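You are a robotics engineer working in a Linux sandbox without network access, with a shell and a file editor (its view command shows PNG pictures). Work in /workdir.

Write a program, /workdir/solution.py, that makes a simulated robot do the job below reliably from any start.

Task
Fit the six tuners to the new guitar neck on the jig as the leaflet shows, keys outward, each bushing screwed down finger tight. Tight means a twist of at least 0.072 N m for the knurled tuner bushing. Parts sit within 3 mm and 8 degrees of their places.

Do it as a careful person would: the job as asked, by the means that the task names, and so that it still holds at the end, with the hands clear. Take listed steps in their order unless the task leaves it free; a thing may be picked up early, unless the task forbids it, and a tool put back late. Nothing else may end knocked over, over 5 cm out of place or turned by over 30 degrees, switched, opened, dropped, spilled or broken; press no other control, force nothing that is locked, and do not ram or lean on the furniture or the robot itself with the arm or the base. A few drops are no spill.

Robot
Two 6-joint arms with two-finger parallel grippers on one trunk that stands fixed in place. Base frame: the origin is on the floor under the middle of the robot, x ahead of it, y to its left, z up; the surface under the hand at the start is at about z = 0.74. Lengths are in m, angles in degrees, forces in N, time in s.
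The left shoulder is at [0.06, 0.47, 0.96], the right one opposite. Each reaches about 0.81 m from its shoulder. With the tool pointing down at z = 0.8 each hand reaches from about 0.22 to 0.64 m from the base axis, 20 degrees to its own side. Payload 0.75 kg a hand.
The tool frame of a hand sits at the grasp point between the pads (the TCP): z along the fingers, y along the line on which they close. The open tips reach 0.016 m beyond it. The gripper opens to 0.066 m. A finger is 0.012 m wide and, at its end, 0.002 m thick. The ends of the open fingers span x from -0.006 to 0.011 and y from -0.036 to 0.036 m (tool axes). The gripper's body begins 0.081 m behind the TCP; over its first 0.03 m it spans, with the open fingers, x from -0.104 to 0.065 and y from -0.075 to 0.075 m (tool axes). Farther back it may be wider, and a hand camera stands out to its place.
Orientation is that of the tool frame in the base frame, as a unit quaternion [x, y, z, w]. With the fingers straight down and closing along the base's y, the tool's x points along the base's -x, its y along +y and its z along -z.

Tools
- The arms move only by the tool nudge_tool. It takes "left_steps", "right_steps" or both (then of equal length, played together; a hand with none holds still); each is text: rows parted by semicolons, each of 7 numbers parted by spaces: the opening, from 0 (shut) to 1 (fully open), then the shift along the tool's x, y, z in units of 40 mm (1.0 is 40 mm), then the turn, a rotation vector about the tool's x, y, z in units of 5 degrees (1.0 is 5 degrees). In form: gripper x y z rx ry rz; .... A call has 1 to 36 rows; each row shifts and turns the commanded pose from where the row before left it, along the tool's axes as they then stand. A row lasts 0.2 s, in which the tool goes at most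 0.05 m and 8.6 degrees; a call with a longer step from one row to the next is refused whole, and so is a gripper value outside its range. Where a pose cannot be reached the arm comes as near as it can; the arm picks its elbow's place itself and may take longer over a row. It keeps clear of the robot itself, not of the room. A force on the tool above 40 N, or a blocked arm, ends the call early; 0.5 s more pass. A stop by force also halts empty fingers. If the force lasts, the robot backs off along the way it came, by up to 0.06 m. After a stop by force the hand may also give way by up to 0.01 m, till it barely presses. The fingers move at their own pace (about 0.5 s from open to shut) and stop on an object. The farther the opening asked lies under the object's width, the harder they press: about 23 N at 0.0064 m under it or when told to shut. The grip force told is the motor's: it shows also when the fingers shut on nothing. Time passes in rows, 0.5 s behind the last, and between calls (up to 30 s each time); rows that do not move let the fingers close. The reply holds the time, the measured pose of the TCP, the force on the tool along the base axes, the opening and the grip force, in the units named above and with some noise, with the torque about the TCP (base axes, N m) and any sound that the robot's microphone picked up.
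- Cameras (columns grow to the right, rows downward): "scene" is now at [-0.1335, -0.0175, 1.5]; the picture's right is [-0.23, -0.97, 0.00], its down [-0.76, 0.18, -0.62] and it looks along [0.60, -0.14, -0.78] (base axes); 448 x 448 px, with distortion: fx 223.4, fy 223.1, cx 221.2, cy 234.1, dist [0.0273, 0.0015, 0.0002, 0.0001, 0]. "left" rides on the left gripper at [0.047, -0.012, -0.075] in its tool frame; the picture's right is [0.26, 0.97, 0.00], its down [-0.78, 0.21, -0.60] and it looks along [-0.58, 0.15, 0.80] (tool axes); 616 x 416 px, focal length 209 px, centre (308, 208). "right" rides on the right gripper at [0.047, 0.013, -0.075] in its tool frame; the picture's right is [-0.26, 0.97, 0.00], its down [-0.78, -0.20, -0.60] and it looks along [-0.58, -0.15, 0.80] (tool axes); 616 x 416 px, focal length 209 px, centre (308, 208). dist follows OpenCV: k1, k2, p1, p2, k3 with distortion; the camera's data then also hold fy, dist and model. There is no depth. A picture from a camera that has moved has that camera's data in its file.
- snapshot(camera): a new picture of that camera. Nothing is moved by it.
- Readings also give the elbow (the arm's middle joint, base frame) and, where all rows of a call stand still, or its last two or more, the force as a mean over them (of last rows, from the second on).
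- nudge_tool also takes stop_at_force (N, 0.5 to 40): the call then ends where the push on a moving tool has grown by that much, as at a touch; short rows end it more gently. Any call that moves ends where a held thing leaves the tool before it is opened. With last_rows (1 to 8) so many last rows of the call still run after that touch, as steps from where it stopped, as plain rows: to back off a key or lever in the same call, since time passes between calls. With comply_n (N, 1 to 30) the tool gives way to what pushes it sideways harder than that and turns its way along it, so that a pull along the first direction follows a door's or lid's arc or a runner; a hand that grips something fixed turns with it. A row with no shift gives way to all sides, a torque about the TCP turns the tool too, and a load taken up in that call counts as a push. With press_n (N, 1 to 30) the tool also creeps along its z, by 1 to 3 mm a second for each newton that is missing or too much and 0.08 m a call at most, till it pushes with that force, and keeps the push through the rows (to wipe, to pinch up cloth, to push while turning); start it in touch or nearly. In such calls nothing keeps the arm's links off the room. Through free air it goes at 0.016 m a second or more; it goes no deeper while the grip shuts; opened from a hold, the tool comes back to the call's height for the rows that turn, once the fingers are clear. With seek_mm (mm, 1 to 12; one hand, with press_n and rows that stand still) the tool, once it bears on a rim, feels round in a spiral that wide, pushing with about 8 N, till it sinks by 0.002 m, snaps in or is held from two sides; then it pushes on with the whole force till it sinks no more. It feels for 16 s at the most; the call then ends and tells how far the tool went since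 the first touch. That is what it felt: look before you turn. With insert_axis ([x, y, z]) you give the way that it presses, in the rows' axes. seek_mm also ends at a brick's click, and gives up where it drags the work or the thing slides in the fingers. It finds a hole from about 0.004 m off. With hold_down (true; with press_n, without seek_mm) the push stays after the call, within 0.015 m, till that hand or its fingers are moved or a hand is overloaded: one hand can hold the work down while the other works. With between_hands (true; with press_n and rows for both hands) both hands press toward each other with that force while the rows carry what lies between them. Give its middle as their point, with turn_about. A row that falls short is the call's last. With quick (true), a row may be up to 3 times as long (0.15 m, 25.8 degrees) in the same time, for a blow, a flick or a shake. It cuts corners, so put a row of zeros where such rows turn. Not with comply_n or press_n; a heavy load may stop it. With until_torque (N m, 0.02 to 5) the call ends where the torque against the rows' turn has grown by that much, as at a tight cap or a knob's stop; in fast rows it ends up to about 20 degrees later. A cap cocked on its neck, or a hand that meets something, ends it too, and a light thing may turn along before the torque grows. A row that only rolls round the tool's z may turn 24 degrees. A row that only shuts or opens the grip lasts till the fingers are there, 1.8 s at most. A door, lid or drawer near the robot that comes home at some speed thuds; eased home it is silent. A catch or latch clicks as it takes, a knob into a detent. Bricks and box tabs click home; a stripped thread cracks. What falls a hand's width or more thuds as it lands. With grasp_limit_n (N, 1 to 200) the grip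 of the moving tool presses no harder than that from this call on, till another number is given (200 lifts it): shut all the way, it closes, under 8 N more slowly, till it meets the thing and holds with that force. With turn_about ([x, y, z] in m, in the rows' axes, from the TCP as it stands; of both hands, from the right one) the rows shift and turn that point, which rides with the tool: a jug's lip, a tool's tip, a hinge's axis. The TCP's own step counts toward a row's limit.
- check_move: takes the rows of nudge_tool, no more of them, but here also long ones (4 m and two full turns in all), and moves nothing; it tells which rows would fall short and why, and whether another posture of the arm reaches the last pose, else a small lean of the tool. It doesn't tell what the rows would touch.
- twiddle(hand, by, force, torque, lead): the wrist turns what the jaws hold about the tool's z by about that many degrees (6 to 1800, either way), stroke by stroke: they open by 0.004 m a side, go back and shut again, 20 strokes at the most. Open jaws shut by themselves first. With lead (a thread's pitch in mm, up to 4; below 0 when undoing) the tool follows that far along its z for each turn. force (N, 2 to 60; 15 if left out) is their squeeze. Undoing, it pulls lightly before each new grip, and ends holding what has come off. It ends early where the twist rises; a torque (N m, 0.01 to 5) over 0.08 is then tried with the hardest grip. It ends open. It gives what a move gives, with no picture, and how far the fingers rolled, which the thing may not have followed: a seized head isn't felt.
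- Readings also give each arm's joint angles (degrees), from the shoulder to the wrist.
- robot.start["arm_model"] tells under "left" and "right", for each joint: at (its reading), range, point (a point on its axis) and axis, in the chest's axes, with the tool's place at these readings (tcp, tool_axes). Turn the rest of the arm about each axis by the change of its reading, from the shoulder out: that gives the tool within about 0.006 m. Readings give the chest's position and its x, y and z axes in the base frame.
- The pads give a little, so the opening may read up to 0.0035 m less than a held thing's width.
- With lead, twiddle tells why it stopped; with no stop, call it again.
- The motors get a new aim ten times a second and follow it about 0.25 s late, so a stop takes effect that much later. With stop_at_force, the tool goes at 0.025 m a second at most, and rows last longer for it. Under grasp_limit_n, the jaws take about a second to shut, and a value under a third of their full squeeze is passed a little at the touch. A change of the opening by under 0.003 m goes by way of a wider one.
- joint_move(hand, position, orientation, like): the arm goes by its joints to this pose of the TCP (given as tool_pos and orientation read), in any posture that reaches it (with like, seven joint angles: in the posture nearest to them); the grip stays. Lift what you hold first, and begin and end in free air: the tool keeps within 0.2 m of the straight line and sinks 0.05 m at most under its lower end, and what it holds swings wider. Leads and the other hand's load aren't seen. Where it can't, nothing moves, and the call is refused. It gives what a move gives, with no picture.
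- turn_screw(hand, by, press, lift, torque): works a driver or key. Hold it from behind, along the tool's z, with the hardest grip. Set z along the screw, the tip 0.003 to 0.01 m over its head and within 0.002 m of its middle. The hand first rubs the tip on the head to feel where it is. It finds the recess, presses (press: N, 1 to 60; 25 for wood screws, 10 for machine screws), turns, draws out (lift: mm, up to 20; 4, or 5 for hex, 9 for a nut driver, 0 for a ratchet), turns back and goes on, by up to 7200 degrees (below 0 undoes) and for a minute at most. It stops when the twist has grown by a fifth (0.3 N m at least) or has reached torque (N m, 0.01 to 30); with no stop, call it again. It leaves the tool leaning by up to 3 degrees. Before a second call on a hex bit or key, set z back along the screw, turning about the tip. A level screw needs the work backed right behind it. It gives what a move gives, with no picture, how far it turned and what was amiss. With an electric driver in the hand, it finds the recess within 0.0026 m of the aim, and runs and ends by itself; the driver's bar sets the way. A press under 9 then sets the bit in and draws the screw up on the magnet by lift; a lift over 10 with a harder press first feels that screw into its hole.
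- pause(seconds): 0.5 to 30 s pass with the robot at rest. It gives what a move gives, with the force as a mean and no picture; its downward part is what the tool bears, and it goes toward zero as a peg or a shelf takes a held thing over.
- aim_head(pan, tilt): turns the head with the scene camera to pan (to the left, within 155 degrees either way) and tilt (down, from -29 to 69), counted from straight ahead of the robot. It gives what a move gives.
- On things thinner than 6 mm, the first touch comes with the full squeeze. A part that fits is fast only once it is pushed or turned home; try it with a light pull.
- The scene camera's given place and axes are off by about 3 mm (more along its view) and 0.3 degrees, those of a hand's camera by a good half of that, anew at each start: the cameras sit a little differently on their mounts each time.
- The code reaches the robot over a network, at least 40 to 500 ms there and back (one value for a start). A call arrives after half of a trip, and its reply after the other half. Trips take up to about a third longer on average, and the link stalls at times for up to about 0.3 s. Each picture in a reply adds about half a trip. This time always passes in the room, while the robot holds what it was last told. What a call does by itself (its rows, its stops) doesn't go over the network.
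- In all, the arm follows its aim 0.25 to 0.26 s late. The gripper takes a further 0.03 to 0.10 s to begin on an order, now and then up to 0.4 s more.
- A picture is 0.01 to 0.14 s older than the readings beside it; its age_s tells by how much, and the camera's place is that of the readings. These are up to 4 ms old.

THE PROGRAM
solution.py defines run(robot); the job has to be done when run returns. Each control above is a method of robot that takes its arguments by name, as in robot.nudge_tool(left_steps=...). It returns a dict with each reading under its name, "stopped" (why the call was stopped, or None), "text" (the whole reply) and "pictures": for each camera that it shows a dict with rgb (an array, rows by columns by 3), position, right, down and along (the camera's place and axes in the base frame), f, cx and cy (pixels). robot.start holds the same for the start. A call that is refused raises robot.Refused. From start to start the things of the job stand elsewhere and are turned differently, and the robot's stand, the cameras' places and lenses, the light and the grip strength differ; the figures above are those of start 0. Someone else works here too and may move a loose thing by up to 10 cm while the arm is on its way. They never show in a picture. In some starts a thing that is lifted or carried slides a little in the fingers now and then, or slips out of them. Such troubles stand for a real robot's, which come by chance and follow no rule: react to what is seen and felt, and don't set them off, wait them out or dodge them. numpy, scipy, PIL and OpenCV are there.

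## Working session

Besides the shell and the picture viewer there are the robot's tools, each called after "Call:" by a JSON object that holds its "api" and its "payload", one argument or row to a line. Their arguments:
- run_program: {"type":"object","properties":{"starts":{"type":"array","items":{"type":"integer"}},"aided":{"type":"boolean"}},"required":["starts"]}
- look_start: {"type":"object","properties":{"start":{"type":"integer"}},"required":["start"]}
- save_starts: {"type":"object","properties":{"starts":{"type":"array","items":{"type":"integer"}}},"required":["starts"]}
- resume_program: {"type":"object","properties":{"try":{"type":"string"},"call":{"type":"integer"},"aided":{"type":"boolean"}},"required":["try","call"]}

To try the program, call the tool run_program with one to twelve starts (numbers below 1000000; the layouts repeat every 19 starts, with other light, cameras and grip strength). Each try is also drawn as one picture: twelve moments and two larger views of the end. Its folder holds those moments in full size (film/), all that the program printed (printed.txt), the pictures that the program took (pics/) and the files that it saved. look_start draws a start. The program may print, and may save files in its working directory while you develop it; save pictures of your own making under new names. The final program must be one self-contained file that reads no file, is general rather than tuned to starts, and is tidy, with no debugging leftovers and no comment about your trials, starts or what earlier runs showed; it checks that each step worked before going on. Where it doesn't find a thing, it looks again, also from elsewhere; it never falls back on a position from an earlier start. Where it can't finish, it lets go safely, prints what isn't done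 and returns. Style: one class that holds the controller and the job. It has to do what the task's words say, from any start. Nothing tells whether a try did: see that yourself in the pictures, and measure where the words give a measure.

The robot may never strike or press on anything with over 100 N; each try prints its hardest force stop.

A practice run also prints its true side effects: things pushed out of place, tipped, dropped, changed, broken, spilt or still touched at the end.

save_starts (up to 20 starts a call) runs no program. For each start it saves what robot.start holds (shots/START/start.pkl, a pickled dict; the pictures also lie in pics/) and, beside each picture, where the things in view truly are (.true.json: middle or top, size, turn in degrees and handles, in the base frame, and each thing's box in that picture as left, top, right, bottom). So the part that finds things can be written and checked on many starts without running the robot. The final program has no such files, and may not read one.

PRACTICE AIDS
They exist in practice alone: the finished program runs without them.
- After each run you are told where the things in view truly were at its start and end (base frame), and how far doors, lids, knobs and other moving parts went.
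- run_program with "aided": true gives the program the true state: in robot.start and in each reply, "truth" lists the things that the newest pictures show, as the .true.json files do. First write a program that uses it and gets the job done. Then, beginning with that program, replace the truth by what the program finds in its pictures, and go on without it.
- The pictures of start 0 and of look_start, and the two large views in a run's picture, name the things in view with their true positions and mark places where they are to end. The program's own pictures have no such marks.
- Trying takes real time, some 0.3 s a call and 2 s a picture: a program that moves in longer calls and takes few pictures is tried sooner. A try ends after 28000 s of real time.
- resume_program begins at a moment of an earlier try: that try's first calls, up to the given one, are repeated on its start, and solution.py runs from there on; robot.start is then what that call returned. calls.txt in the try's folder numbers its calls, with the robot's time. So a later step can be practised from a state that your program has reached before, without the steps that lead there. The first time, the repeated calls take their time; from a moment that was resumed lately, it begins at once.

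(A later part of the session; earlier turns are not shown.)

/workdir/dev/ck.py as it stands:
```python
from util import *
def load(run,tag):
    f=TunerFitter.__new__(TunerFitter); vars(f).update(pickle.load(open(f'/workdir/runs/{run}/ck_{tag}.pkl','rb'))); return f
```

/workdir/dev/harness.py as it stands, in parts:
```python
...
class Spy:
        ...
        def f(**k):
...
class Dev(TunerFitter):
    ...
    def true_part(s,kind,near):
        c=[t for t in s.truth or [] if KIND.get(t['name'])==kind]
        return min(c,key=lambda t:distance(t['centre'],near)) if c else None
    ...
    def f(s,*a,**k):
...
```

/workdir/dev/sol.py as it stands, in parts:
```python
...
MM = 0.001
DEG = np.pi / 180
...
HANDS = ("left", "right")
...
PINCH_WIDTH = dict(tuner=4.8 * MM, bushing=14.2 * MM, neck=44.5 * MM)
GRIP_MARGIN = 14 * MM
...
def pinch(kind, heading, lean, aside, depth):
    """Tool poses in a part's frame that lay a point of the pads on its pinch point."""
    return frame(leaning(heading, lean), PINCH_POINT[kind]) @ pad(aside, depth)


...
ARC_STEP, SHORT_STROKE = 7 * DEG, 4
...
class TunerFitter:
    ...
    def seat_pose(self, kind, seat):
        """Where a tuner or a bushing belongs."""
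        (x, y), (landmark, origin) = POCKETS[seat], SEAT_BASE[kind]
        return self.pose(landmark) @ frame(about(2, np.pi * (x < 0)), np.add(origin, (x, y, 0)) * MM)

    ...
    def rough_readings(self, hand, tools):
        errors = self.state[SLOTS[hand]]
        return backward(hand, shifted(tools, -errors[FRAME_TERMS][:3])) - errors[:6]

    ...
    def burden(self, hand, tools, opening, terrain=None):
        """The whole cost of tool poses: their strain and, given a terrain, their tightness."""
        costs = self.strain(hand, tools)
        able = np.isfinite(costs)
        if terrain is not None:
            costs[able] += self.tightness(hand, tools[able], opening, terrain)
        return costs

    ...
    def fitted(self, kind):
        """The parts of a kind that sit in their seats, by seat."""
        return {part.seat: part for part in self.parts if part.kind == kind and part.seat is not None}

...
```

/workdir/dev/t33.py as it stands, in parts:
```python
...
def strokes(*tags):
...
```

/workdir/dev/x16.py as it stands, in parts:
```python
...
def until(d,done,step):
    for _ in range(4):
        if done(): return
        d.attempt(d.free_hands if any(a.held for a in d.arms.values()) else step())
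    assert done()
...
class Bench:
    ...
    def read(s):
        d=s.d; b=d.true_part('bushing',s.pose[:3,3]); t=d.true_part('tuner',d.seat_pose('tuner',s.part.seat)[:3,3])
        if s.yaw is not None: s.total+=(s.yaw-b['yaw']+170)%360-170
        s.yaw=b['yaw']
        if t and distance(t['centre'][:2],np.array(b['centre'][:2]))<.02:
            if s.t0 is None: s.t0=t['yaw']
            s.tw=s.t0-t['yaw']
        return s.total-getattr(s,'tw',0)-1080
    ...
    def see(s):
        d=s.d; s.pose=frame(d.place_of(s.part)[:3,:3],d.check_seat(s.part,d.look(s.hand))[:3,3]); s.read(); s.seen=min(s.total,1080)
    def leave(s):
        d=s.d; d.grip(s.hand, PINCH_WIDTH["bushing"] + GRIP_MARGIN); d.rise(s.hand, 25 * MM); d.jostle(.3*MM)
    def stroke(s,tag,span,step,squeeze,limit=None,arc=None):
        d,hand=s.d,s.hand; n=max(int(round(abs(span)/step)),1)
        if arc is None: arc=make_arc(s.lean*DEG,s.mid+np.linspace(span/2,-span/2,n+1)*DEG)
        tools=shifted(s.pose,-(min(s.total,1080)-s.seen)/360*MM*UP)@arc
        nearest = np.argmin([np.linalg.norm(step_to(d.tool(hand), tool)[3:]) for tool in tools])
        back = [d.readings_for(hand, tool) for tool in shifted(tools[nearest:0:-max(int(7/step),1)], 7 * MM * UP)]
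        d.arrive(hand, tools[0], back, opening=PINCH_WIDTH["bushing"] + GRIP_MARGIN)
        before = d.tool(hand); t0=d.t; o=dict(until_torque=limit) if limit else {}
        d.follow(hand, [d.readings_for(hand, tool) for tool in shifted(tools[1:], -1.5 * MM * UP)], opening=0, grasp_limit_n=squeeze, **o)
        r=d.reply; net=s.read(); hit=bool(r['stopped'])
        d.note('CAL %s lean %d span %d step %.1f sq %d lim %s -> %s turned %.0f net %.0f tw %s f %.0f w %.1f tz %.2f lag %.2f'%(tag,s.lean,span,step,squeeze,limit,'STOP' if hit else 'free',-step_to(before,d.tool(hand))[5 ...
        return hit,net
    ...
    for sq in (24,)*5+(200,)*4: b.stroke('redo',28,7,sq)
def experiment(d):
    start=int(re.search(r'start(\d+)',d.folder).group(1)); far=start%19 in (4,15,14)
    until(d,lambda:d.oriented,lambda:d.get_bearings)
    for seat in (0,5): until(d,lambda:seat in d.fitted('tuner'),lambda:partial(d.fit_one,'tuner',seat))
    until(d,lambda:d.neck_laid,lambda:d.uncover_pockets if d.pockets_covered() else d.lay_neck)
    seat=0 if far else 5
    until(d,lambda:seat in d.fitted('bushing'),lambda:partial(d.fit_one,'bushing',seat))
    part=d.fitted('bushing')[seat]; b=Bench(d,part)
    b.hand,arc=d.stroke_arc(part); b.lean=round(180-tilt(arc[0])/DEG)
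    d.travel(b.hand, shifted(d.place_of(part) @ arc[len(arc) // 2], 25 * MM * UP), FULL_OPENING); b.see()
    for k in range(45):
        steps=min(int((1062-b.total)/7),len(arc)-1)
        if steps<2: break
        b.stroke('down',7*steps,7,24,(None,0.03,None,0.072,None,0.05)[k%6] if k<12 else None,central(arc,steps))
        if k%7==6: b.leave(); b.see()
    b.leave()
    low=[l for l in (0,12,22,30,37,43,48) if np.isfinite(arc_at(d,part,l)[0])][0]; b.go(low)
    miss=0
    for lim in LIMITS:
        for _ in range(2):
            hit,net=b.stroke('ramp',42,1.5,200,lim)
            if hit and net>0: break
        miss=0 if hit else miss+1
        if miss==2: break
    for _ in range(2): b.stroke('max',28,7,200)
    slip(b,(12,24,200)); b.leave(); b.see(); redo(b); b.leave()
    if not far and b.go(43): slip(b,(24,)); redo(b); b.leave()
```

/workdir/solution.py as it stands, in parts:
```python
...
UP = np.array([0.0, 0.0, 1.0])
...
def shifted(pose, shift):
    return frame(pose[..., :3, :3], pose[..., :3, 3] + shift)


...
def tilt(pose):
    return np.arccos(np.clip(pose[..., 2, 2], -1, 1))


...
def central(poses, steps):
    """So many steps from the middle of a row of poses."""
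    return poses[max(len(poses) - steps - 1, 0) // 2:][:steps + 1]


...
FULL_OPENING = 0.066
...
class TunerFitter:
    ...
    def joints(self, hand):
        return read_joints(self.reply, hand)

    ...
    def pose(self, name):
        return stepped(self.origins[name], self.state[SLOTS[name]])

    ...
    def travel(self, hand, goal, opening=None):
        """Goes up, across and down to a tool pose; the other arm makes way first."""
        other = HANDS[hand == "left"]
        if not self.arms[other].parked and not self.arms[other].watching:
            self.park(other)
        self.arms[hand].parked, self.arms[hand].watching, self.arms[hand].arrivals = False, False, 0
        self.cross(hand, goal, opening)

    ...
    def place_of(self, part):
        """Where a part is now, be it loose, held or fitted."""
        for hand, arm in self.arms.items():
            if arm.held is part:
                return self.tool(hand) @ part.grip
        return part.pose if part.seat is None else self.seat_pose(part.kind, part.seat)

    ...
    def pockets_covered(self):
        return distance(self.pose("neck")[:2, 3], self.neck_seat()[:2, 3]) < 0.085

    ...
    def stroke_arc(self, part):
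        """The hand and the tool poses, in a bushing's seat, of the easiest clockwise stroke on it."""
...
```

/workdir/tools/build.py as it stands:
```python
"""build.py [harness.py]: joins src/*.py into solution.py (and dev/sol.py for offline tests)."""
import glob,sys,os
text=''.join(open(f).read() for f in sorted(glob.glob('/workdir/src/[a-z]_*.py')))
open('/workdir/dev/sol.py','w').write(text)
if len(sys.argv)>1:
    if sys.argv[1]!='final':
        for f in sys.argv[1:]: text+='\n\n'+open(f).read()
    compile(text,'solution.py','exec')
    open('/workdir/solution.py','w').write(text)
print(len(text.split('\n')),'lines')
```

```bash
cd /workdir/dev; cat > t35.py <<'E'
from t33 import *
np.set_printoptions(precision=2,suppress=True,linewidth=200)
rows=strokes('024','025'); A=[]
for r in rows:
    h=r['hand']; hd=np.array([(lambda R:np.arctan2(R[1,1],R[0,1]))(Rot.from_quat(p[h+'_orientation']).as_matrix()) for p in r['rep']])/DEG
    w=np.array([p[h+'_width']/MM for p in r['rep']]); ph=(np.array(r['y'][1:])-hd)
    ok=abs(w-14.1)<1; r['ph']=ph; r['w']=w; r['ok']=ok
for key in {(r['run'],r['hand']) for r in rows}:
    S=[r for r in rows if (r['run'],r['hand'])==key]; ph=np.concatenate([r['ph'][r['ok']] for r in S]); w=np.concatenate([r['w'][r['ok']] for r in S])
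    off=np.angle(np.mean((w.mean()-w)*np.exp(8j*ph*DEG)))/8/DEG
    for r in S: r['off']=off; r['p']=(r['ph']-off)%45
print(np.array([r['off'] for r in rows[::6]]))
for name in ('free','slip'):
    p=np.concatenate([r['p'][r['ok']&r[name]] for r in rows]); w=np.concatenate([r['w'][r['ok']&r[name]] for r in rows]); t=np.concatenate([(r['tz']-r['tz'][r['free']].mean())[r['ok']&r[name]] for r in rows])
    b=(p//3).astype(int); print(name,np.bincount(b)); print(np.bincount(b,w)/np.bincount(b)); print(100*np.bincount(b,t)/np.bincount(b))
for r in sorted(rows,key=lambda r:r['tot'][-1])[::3]:
    k=np.argmax(r['tot']>1080); print(r['run'],r['lean'],'f%.0f'%np.mean(r['f']),' '.join('%2.0f>%2.0f:%2.0f'%((r['p'][j]-(r['deg'][j]-r['d'][j]))%45,r['p'][j],r['tot'][j]-1080) for j in range(k,min(k+7,len(r['d'])))))
E
python t35.py
```

```text
[ 3.65  6.22 -4.37  3.77  7.48 -3.3  -0.75 -3.24  4.62 -3.29 -1.22  0.21  0.79 -5.84 -1.05 -0.16  0.48 -1.78 -2.92  0.15  7.02 -2.61  0.63  6.29]
free [131 161 167 159 159 133 115 118 128 151 163 199 185 126 143]
[13.83 13.89 14.   14.09 14.15 14.14 14.19 14.21 14.15 14.15 14.14 14.1  14.05 13.92 13.88]
[ 1.1   0.69 -0.16 -0.23 -0.64 -0.71 -0.36 -0.68 -0.    0.18 -0.41 -0.29 -0.39  0.66  1.06]
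slip [121 107  90 103  84  72  59  44  38  26  28  48  26  32  33]
[13.87 13.98 14.09 14.14 14.17 14.15 14.19 14.2  14.21 14.07 14.13 14.12 14.01 14.02 13.9 ]
[ 3.5   3.08  1.7   2.14  3.19  4.27  3.26  2.17  0.07  1.11 -0.04  1.67  0.95  1.49  3.15]
80 48 f20 15>16: 1 33>11: 6 28> 9: 8 26> 8: 9 25> 8: 9
83 22 f19 30> 5: 6 22> 4: 7 21> 4: 7 21> 2: 9 19> 2: 9 19> 2: 9
90 43 f20  9>10: 8 27> 8:10 25> 7:11 24> 7:11 24> 7:11 24> 7:11
80 43 f19 16>16: 1 33>10: 7 10> 5:12 22> 5:12 22> 5:12 22> 5:12
82 48 f19  6>13: 9 30>11:11 28>10:12 27> 9:13 26> 9:13
93 37 f23  7>18: 7 35>14:11 32>13:13 29>12:13 30>13:13 30>13:13
106 43 f22 15>17:10 34>17:10 34>15:12 32>13:14 30>13:14
83 30 f20 42>10:13 27>10:13 26> 8:14 26> 9:14 26> 9:14 26> 8:15
93 30 f23 35> 7:11 24> 7:11 24> 6:12 23> 5:13 21> 2:15 20> 3:15
82 48 f20 24>35: 1  6>24:11 42>22:14 39>21:15 37>20:15 37>19:16
88 37 f23 11>12: 9 28> 7:13 24> 6:14 23> 5:15 22> 4:16 22> 5:16
90 43 f20  4>11: 9 28> 7:13 24> 6:14 23> 6:14 23> 5:15 22> 4:16
111 43 f20 40> 1: 6 17>41:10 13>39:12 11>37:14  9>35:16  7>35:16
96 43 f20  3>13:11 30>13:11 30>13:11 30> 9:15 26> 8:16 26> 8:16
91 22 f20  6>16:14 33>15:15 32>14:16 31>13:17 30>13:17 30>12:17
104 43 f25 35> 2:14 19> 2:14 19> 0:16 17>45:16 17>44:17 16>44:17
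108 30 f19  5>12:13 29>10:15 27> 9:16 26> 8:17 25> 8:17 25> 8:17
99 43 f20  9>10: 5 27> 6: 9 23> 5:10 22> 2:13  2>44:16 16>44:16 16>43:17
83 0 f20 29>16:14  2>37:14  9>36:15  8>36:15  8>36:15  8>35:15  8>35:15
92 48 f20  8>24:11 41>21:14 39>18:17 36>18:18 35>17:18
106 30 f22 39> 4:13 21> 2:15 19> 1:16 18> 0:17 17> 0:17 17>44:18
96 22 f19 43> 0: 5 41>15:14 33>13:16 30>13:16 31>12:17 29>11:18 29>12:18
79 37 f24  8>10:16 26>10:16 27>10:16 27> 9:17 26> 8:18 25> 7:19
85 30 f22 28>40: 6 13>31:16  3>29:18  0>27:19 45>28:19 44>27:19
91 30 f21 12>13: 3  2>18:14 35>17:15 34>16:16 33>14:18 31>13:19 30>13:19
105 30 f23  6>12:17 29>12:17 29>11:18 28>11:18 28>10:19 27>10:19
97 22 f24  2> 2: 2 44>12:17 29>10:18 28>11:18 29>11:18 28>10:18 29>10:19
100 37 f20  8>14:14 31>11:17 28>10:18 27>10:18 27> 9:19 26> 8:20
110 37 f20  8>18:15 35>14:19 32>15:19 31>13:20 30>13:20
96 30 f20  5>18:15 35>17:16 34>17:16 34>16:17 33>14:19 31>13:20
80 37 f20 27>36: 5  8>26:15 43>20:21 36>19:21 36>19:21 36>20:21
105 22 f23 26>37:12  9>29:20  1>29:20  1>28:21 45>28:21 44>27:21
110 37 f20 13>16:15 33>11:20 28>11:20 28>10:21 27>10:21 27>10:21
88 43 f23 25>37: 5  9>22:20 39>22:20 39>20:22
103 37 f19  4>14:17 31>13:18 30>10:21 27> 9:22 26> 9:22 26> 9:22
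91 37 f21 17>29:13  1>22:20 39>20:22 36>19:22 36>18:23
113 30 f20 26>33: 3  5>20:16 37>16:20 33>15:21 32>14:22 31>13:23
83 0 f19 44>34:14 27> 9:14 27> 8:16 25> 8:16 25> 7:16 25> 7:17 24> 7:17
105 12 f23 20>34:10  6>24:20 41>24:20 41>23:21 41>23:21 41>20:24
79 30 f24 21>30: 8  3>20:18 37>19:19 36>19:19 36>14:24 32>13:25
89 37 f20 44> 2: 3 19>37:13  9>36:14  8>27:23 44>24:26 41>24:26
106 43 f22 33>42:11 14>38:15  9>31:22  3>31:22  2>30:22  2>27:26
104 37 f25 23>34: 9  5>24:18 41>24:18 41>24:18 41>16:26 33>15:27
76 37 f26 35>38:13 11>25:27 42>25:27 42>24:28 41>24:28 41>24:28
97 37 f24 22>39: 9 11>25:23 42>22:26 39>20:28 37>20:28
96 37 f19 39>45:11 17>32:24  4>29:27  1>28:28  0>27:29 44>27:29
103 37 f20 27>39:11 11>24:26 41>23:27 40>23:27 40>20:30 37>20:30
76 37 f26 34>39:13 11>36:16  8>33:20  4>32:20  5>33:20  4>21:31
```

```bash
cd /workdir/dev; cat > t36.py <<'E'
from ck import *
import glob
def arcs(self,part):
    terrain, seat = self.terrain(part), self.seat_pose("bushing", part.seat); out={}
    headings = np.arange(0, -540, -ARC_STEP / DEG) * DEG
    for lean in np.array([0, 12, 22, 30, 37, 43, 48, 53, 57]) * DEG:
        aside = np.full(len(headings), np.sign(lean) * np.interp(abs(lean) / DEG, (0, 22, 48), (0, 1, 4.2)))
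        depth = (2.4 - (5 - abs(aside)) * abs(np.sin(lean))) / np.cos(lean)
        arc = pinch("bushing", headings, lean, aside, depth)
        for hand in HANDS:
            costs = self.burden(hand, seat @ arc, PINCH_WIDTH["bushing"] + GRIP_MARGIN, terrain)
            for steps in (6,7,8,9):
                worst = np.lib.stride_tricks.sliding_window_view(costs, steps + 1).max(1); k=worst.argmin()
                el=self.rough_readings(hand,seat@arc[k:k+steps+1])[:,2].min()/DEG
                out[steps]=min(out.get(steps,(np.inf,'',0,0)),(worst.min(),hand[0],lean/DEG,el))
    return out
for run in ('025_start99','025_start111','024_start90','024_start82','024_start80','025_start110','025_start104'):
    tag=sorted(int(p.split('_')[-1][:-4]) for p in glob.glob('/workdir/runs/%s/ck_*.pkl'%run))[-1]; f=load(run,tag)
    for seat,part in sorted(f.fitted('bushing').items())[:3]:
        print(run,seat,' | '.join('%d: %.1f %s L%.0f el%.0f'%(k,*v) for k,v in arcs(f,part).items()))
E
python t36.py; cat t28.py; python t28.py 025; python t28.py 022
```

```text
025_start99 0 6: 1.7 l L43 el49 | 7: 1.8 l L48 el52 | 8: 1.9 l L48 el49 | 9: 2.3 l L48 el45
025_start99 1 6: 2.3 r L48 el45 | 7: 4.0 r L48 el38 | 8: inf  L0 el0 | 9: inf  L0 el0
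025_start99 2 6: 1.5 r L43 el52 | 7: 1.6 r L43 el50 | 8: 1.9 r L43 el47 | 9: 2.0 r L48 el50
025_start111 0 6: 1.7 l L48 el52 | 7: 1.9 l L48 el49 | 8: 2.2 l L48 el46 | 9: 2.7 l L48 el42
025_start111 1 6: 2.1 r L48 el49 | 7: 2.5 r L48 el43 | 8: inf  L0 el0 | 9: inf  L0 el0
025_start111 2 6: 1.4 r L43 el57 | 7: 1.4 r L43 el55 | 8: 1.5 r L43 el52 | 9: 1.7 r L43 el49
024_start90 0 6: 1.3 l L43 el60 | 7: 1.3 l L43 el57 | 8: 1.4 l L43 el55 | 9: 1.6 l L43 el52
024_start90 1 6: 1.8 l L48 el51 | 7: 1.9 l L48 el50 | 8: 2.2 l L48 el46 | 9: 2.7 l L48 el43
024_start90 2 6: inf  L0 el0 | 7: inf  L0 el0 | 8: inf  L0 el0 | 9: inf  L0 el0
024_start82 0 6: 1.7 l L48 el51 | 7: 1.9 l L48 el49 | 8: 2.3 l L48 el45 | 9: 2.8 l L48 el41
024_start82 1 6: 2.4 r L48 el44 | 7: inf  L0 el0 | 8: inf  L0 el0 | 9: inf  L0 el0
024_start82 2 6: 1.5 r L43 el53 | 7: 1.7 r L43 el50 | 8: 1.9 r L43 el47 | 9: 2.1 r L48 el49
024_start80 0 6: 1.7 l L48 el51 | 7: 1.8 l L48 el50 | 8: 2.0 l L48 el48 | 9: 2.5 l L48 el44
024_start80 1 6: 2.6 r L48 el43 | 7: inf  L0 el0 | 8: inf  L0 el0 | 9: inf  L0 el0
024_start80 2 6: 1.6 r L43 el51 | 7: 1.8 r L43 el49 | 8: 1.9 r L48 el51 | 9: 2.0 r L48 el48
025_start110 0 6: 1.4 r L37 el52 | 7: 1.4 r L37 el52 | 8: 1.7 r L37 el47 | 9: 1.7 r L37 el47
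025_start110 1 6: 1.0 r L37 el66 | 7: 1.1 r L37 el64 | 8: 1.1 r L37 el63 | 9: 1.1 r L37 el59
025_start110 2 6: 0.9 r L30 el68 | 7: 0.9 r L30 el67 | 8: 0.9 r L30 el65 | 9: 0.9 r L30 el64
025_start104 0 6: 1.0 l L30 el60 | 7: 1.0 l L30 el59 | 8: 1.0 l L37 el65 | 9: 1.1 l L37 el63
025_start104 1 6: 1.2 l L37 el58 | 7: 1.2 l L37 el56 | 8: 1.3 l L37 el55 | 9: 1.4 l L37 el52
025_start104 2 6: 1.6 l L43 el52 | 7: 1.7 l L43 el50 | 8: 1.9 l L43 el47 | 9: 2.3 l L43 el45
from util import *
import sys,re
for run in sorted(glob.glob('/workdir/runs/%s_start*'%sys.argv[1])):
    L=open(run+'/log.txt').read().split('\n'); out=[]; step=None; first=None; last=None; lean=''
    for l in L:
        w=l.split()
        if len(w)<4: continue
        if w[3]=='screw_down': step=1; first=None
        if w[3]=='stroke_arc': lean='%s %s/%s'%(w[5][1],w[-4],w[-1])
        if step and w[3]=='seated':
            m=re.search(r'truth \[([-\d.]+), ([-\d.]+), ([-\d.]+)\]',l)
            if m:
                p=np.array([float(m[1]),float(m[2])])*1000
                if first is None: first=p; seq=[]
                seq.append(p-first)
        if step and w[3]=='CHECKPOINT':
            step=None; out.append('%s (%.0f,%.0f)'%(lean,*seq[-1]))
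    print(run[-2:],' | '.join(out))
00 r 49/37 (0,0) | r 63/37 (1,0) | r 91/37 (1,0) | r 77/37 (0,0) | r 91/30 (0,0) | r 112/22 (1,0)
03 r 49/37 (0,0) | r 63/37 (2,0) | r 91/37 (1,0) | r 77/37 (1,0) | r 91/30 (1,0) | r 112/22 (1,0)
04 l 77/37 (0,-1) | l 77/43 (0,0) | l 49/43 (0,-1) | l 91/30 (-1,2) | l 91/37 (0,1) | l 77/37 (0,0)
05 r 77/37 (0,0) | r 91/30 (0,0) | r 112/30 (0,-1) | r 91/30 (0,0) | r 112/22 (0,1) | r 140/12 (0,1)
06 l 77/37 (0,0) | l 77/43 (-2,0) | r 49/43 (1,0) | l 91/22 (0,0) | l 77/30 (0,0) | r 77/37 (-2,0)
08 r 49/37 (0,0) | r 63/37 (0,0) | r 91/37 (0,0) | r 77/37 (-1,0) | r 91/30 (0,0) | r 112/22 (0,0)
10 r 49/37 (-1,0) | r 63/37 (0,0) | r 91/37 (0,0) | r 77/37 (1,0) | r 91/30 (-1,0) | r 112/22 (-3,0)
11 l 42/48 (-1,0) | r 42/48 (-1,0) | r 56/43 (1,0) | l 63/43 (-2,0) | r 63/43 (-1,0) | r 77/37 (0,-1)
13 l 91/30 (0,0) | l 77/37 (0,0) | l 63/37 (0,0) | l 112/22 (0,0) | l 91/22 (0,0) | l 91/37 (0,0)
96 r 56/43 (-1,0) | r 77/37 (0,1) | r 91/30 (0,1) | r 77/37 (0,1) | r 91/30 (1,0) | r 112/22 (1,0)
97 r 49/37 (0,0) | r 77/37 (2,0) | r 91/30 (0,0) | r 77/37 (1,0) | r 91/30 (1,0) | r 112/22 (0,0)
99 l 49/48 (-1,0) | r 42/48 (-2,0) | r 63/48 (1,0) | l 77/43 (-2,0) | r 56/43 (-1,0) | r 63/37 (0,1)
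57 r 112/22 (0,0)
61 r 63/37 (-13,-3)
63 r 63/37 (0,0)
64 r 168/0 (1,0)
65 r 112/22 (-1,0)
66 
67 r 140/12 (0,1)
69 r 63/37 (-3,-1)
70 r 91/22 (-13,-3)
72 r 112/22 (-9,-4)
73 r 77/37 (-11,-3)
74 r 91/30 (-6,-1)
```

```bash
cd /workdir; python - <<'E'
s=open('dev/x16.py').read()
s=s[:s.index('LIMITS=')]
s=s.replace("lag %.2f'%(","lag %.2f at %s'%(").replace("(d.arms[hand].aim-d.joints(hand))[5]/DEG))","(d.arms[hand].aim-d.joints(hand))[5]/DEG,d.true_part('bushing',s.pose[:3,3])['centre'][:2]))")
s+='''def experiment(d):
    start=int(re.search(r'start(\\d+)',d.folder).group(1))
    until(d,lambda:d.oriented,lambda:d.get_bearings)
    for seat in (1,5): until(d,lambda:seat in d.fitted('tuner'),lambda:partial(d.fit_one,'tuner',seat))
    until(d,lambda:d.neck_laid,lambda:d.uncover_pockets if d.pockets_covered() else d.lay_neck)
    for n,seat in enumerate((1,5)):
        until(d,lambda:seat in d.fitted('bushing'),lambda:partial(d.fit_one,'bushing',seat))
        part=d.fitted('bushing')[seat]; b=Bench(d,part)
        b.hand,arc=d.stroke_arc(part); b.lean=round(180-tilt(arc[0])/DEG)
        d.travel(b.hand, shifted(d.place_of(part) @ arc[len(arc) // 2], 25 * MM * UP), FULL_OPENING); b.see()
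        for k in range(45):
            steps=min(int((1080-b.total)/7),len(arc)-1)
            if steps<3: break
            b.stroke('down',7*steps,7,24,None,central(arc,steps))
            if k%8==7: b.leave(); b.see()
        span=central(arc,9); steps=5 if len(span)>8 and start%2 else min(6,len(span)-1)
        firsts=np.linspace(0,len(span)-1-steps,3 if steps==5 else 2).astype(int)
        for sq,count in ((24,len(firsts)*2),(30,len(firsts)),(200,len(firsts)*2)):
            b.leave(); b.see()
            for k in range(count): b.stroke('r%d_%d'%(7*(len(span)-1),7*steps),7*steps,7,sq,None,span[firsts[k%len(firsts)]:][:steps+1])
        b.leave(); part.tight=True
'''
open('dev/x17.py','w').write(s)
E
python tools/build.py dev/harness.py dev/x17.py; python -c "import ast;ast.parse(open('solution.py').read())"
```

```text
2494 lines
```

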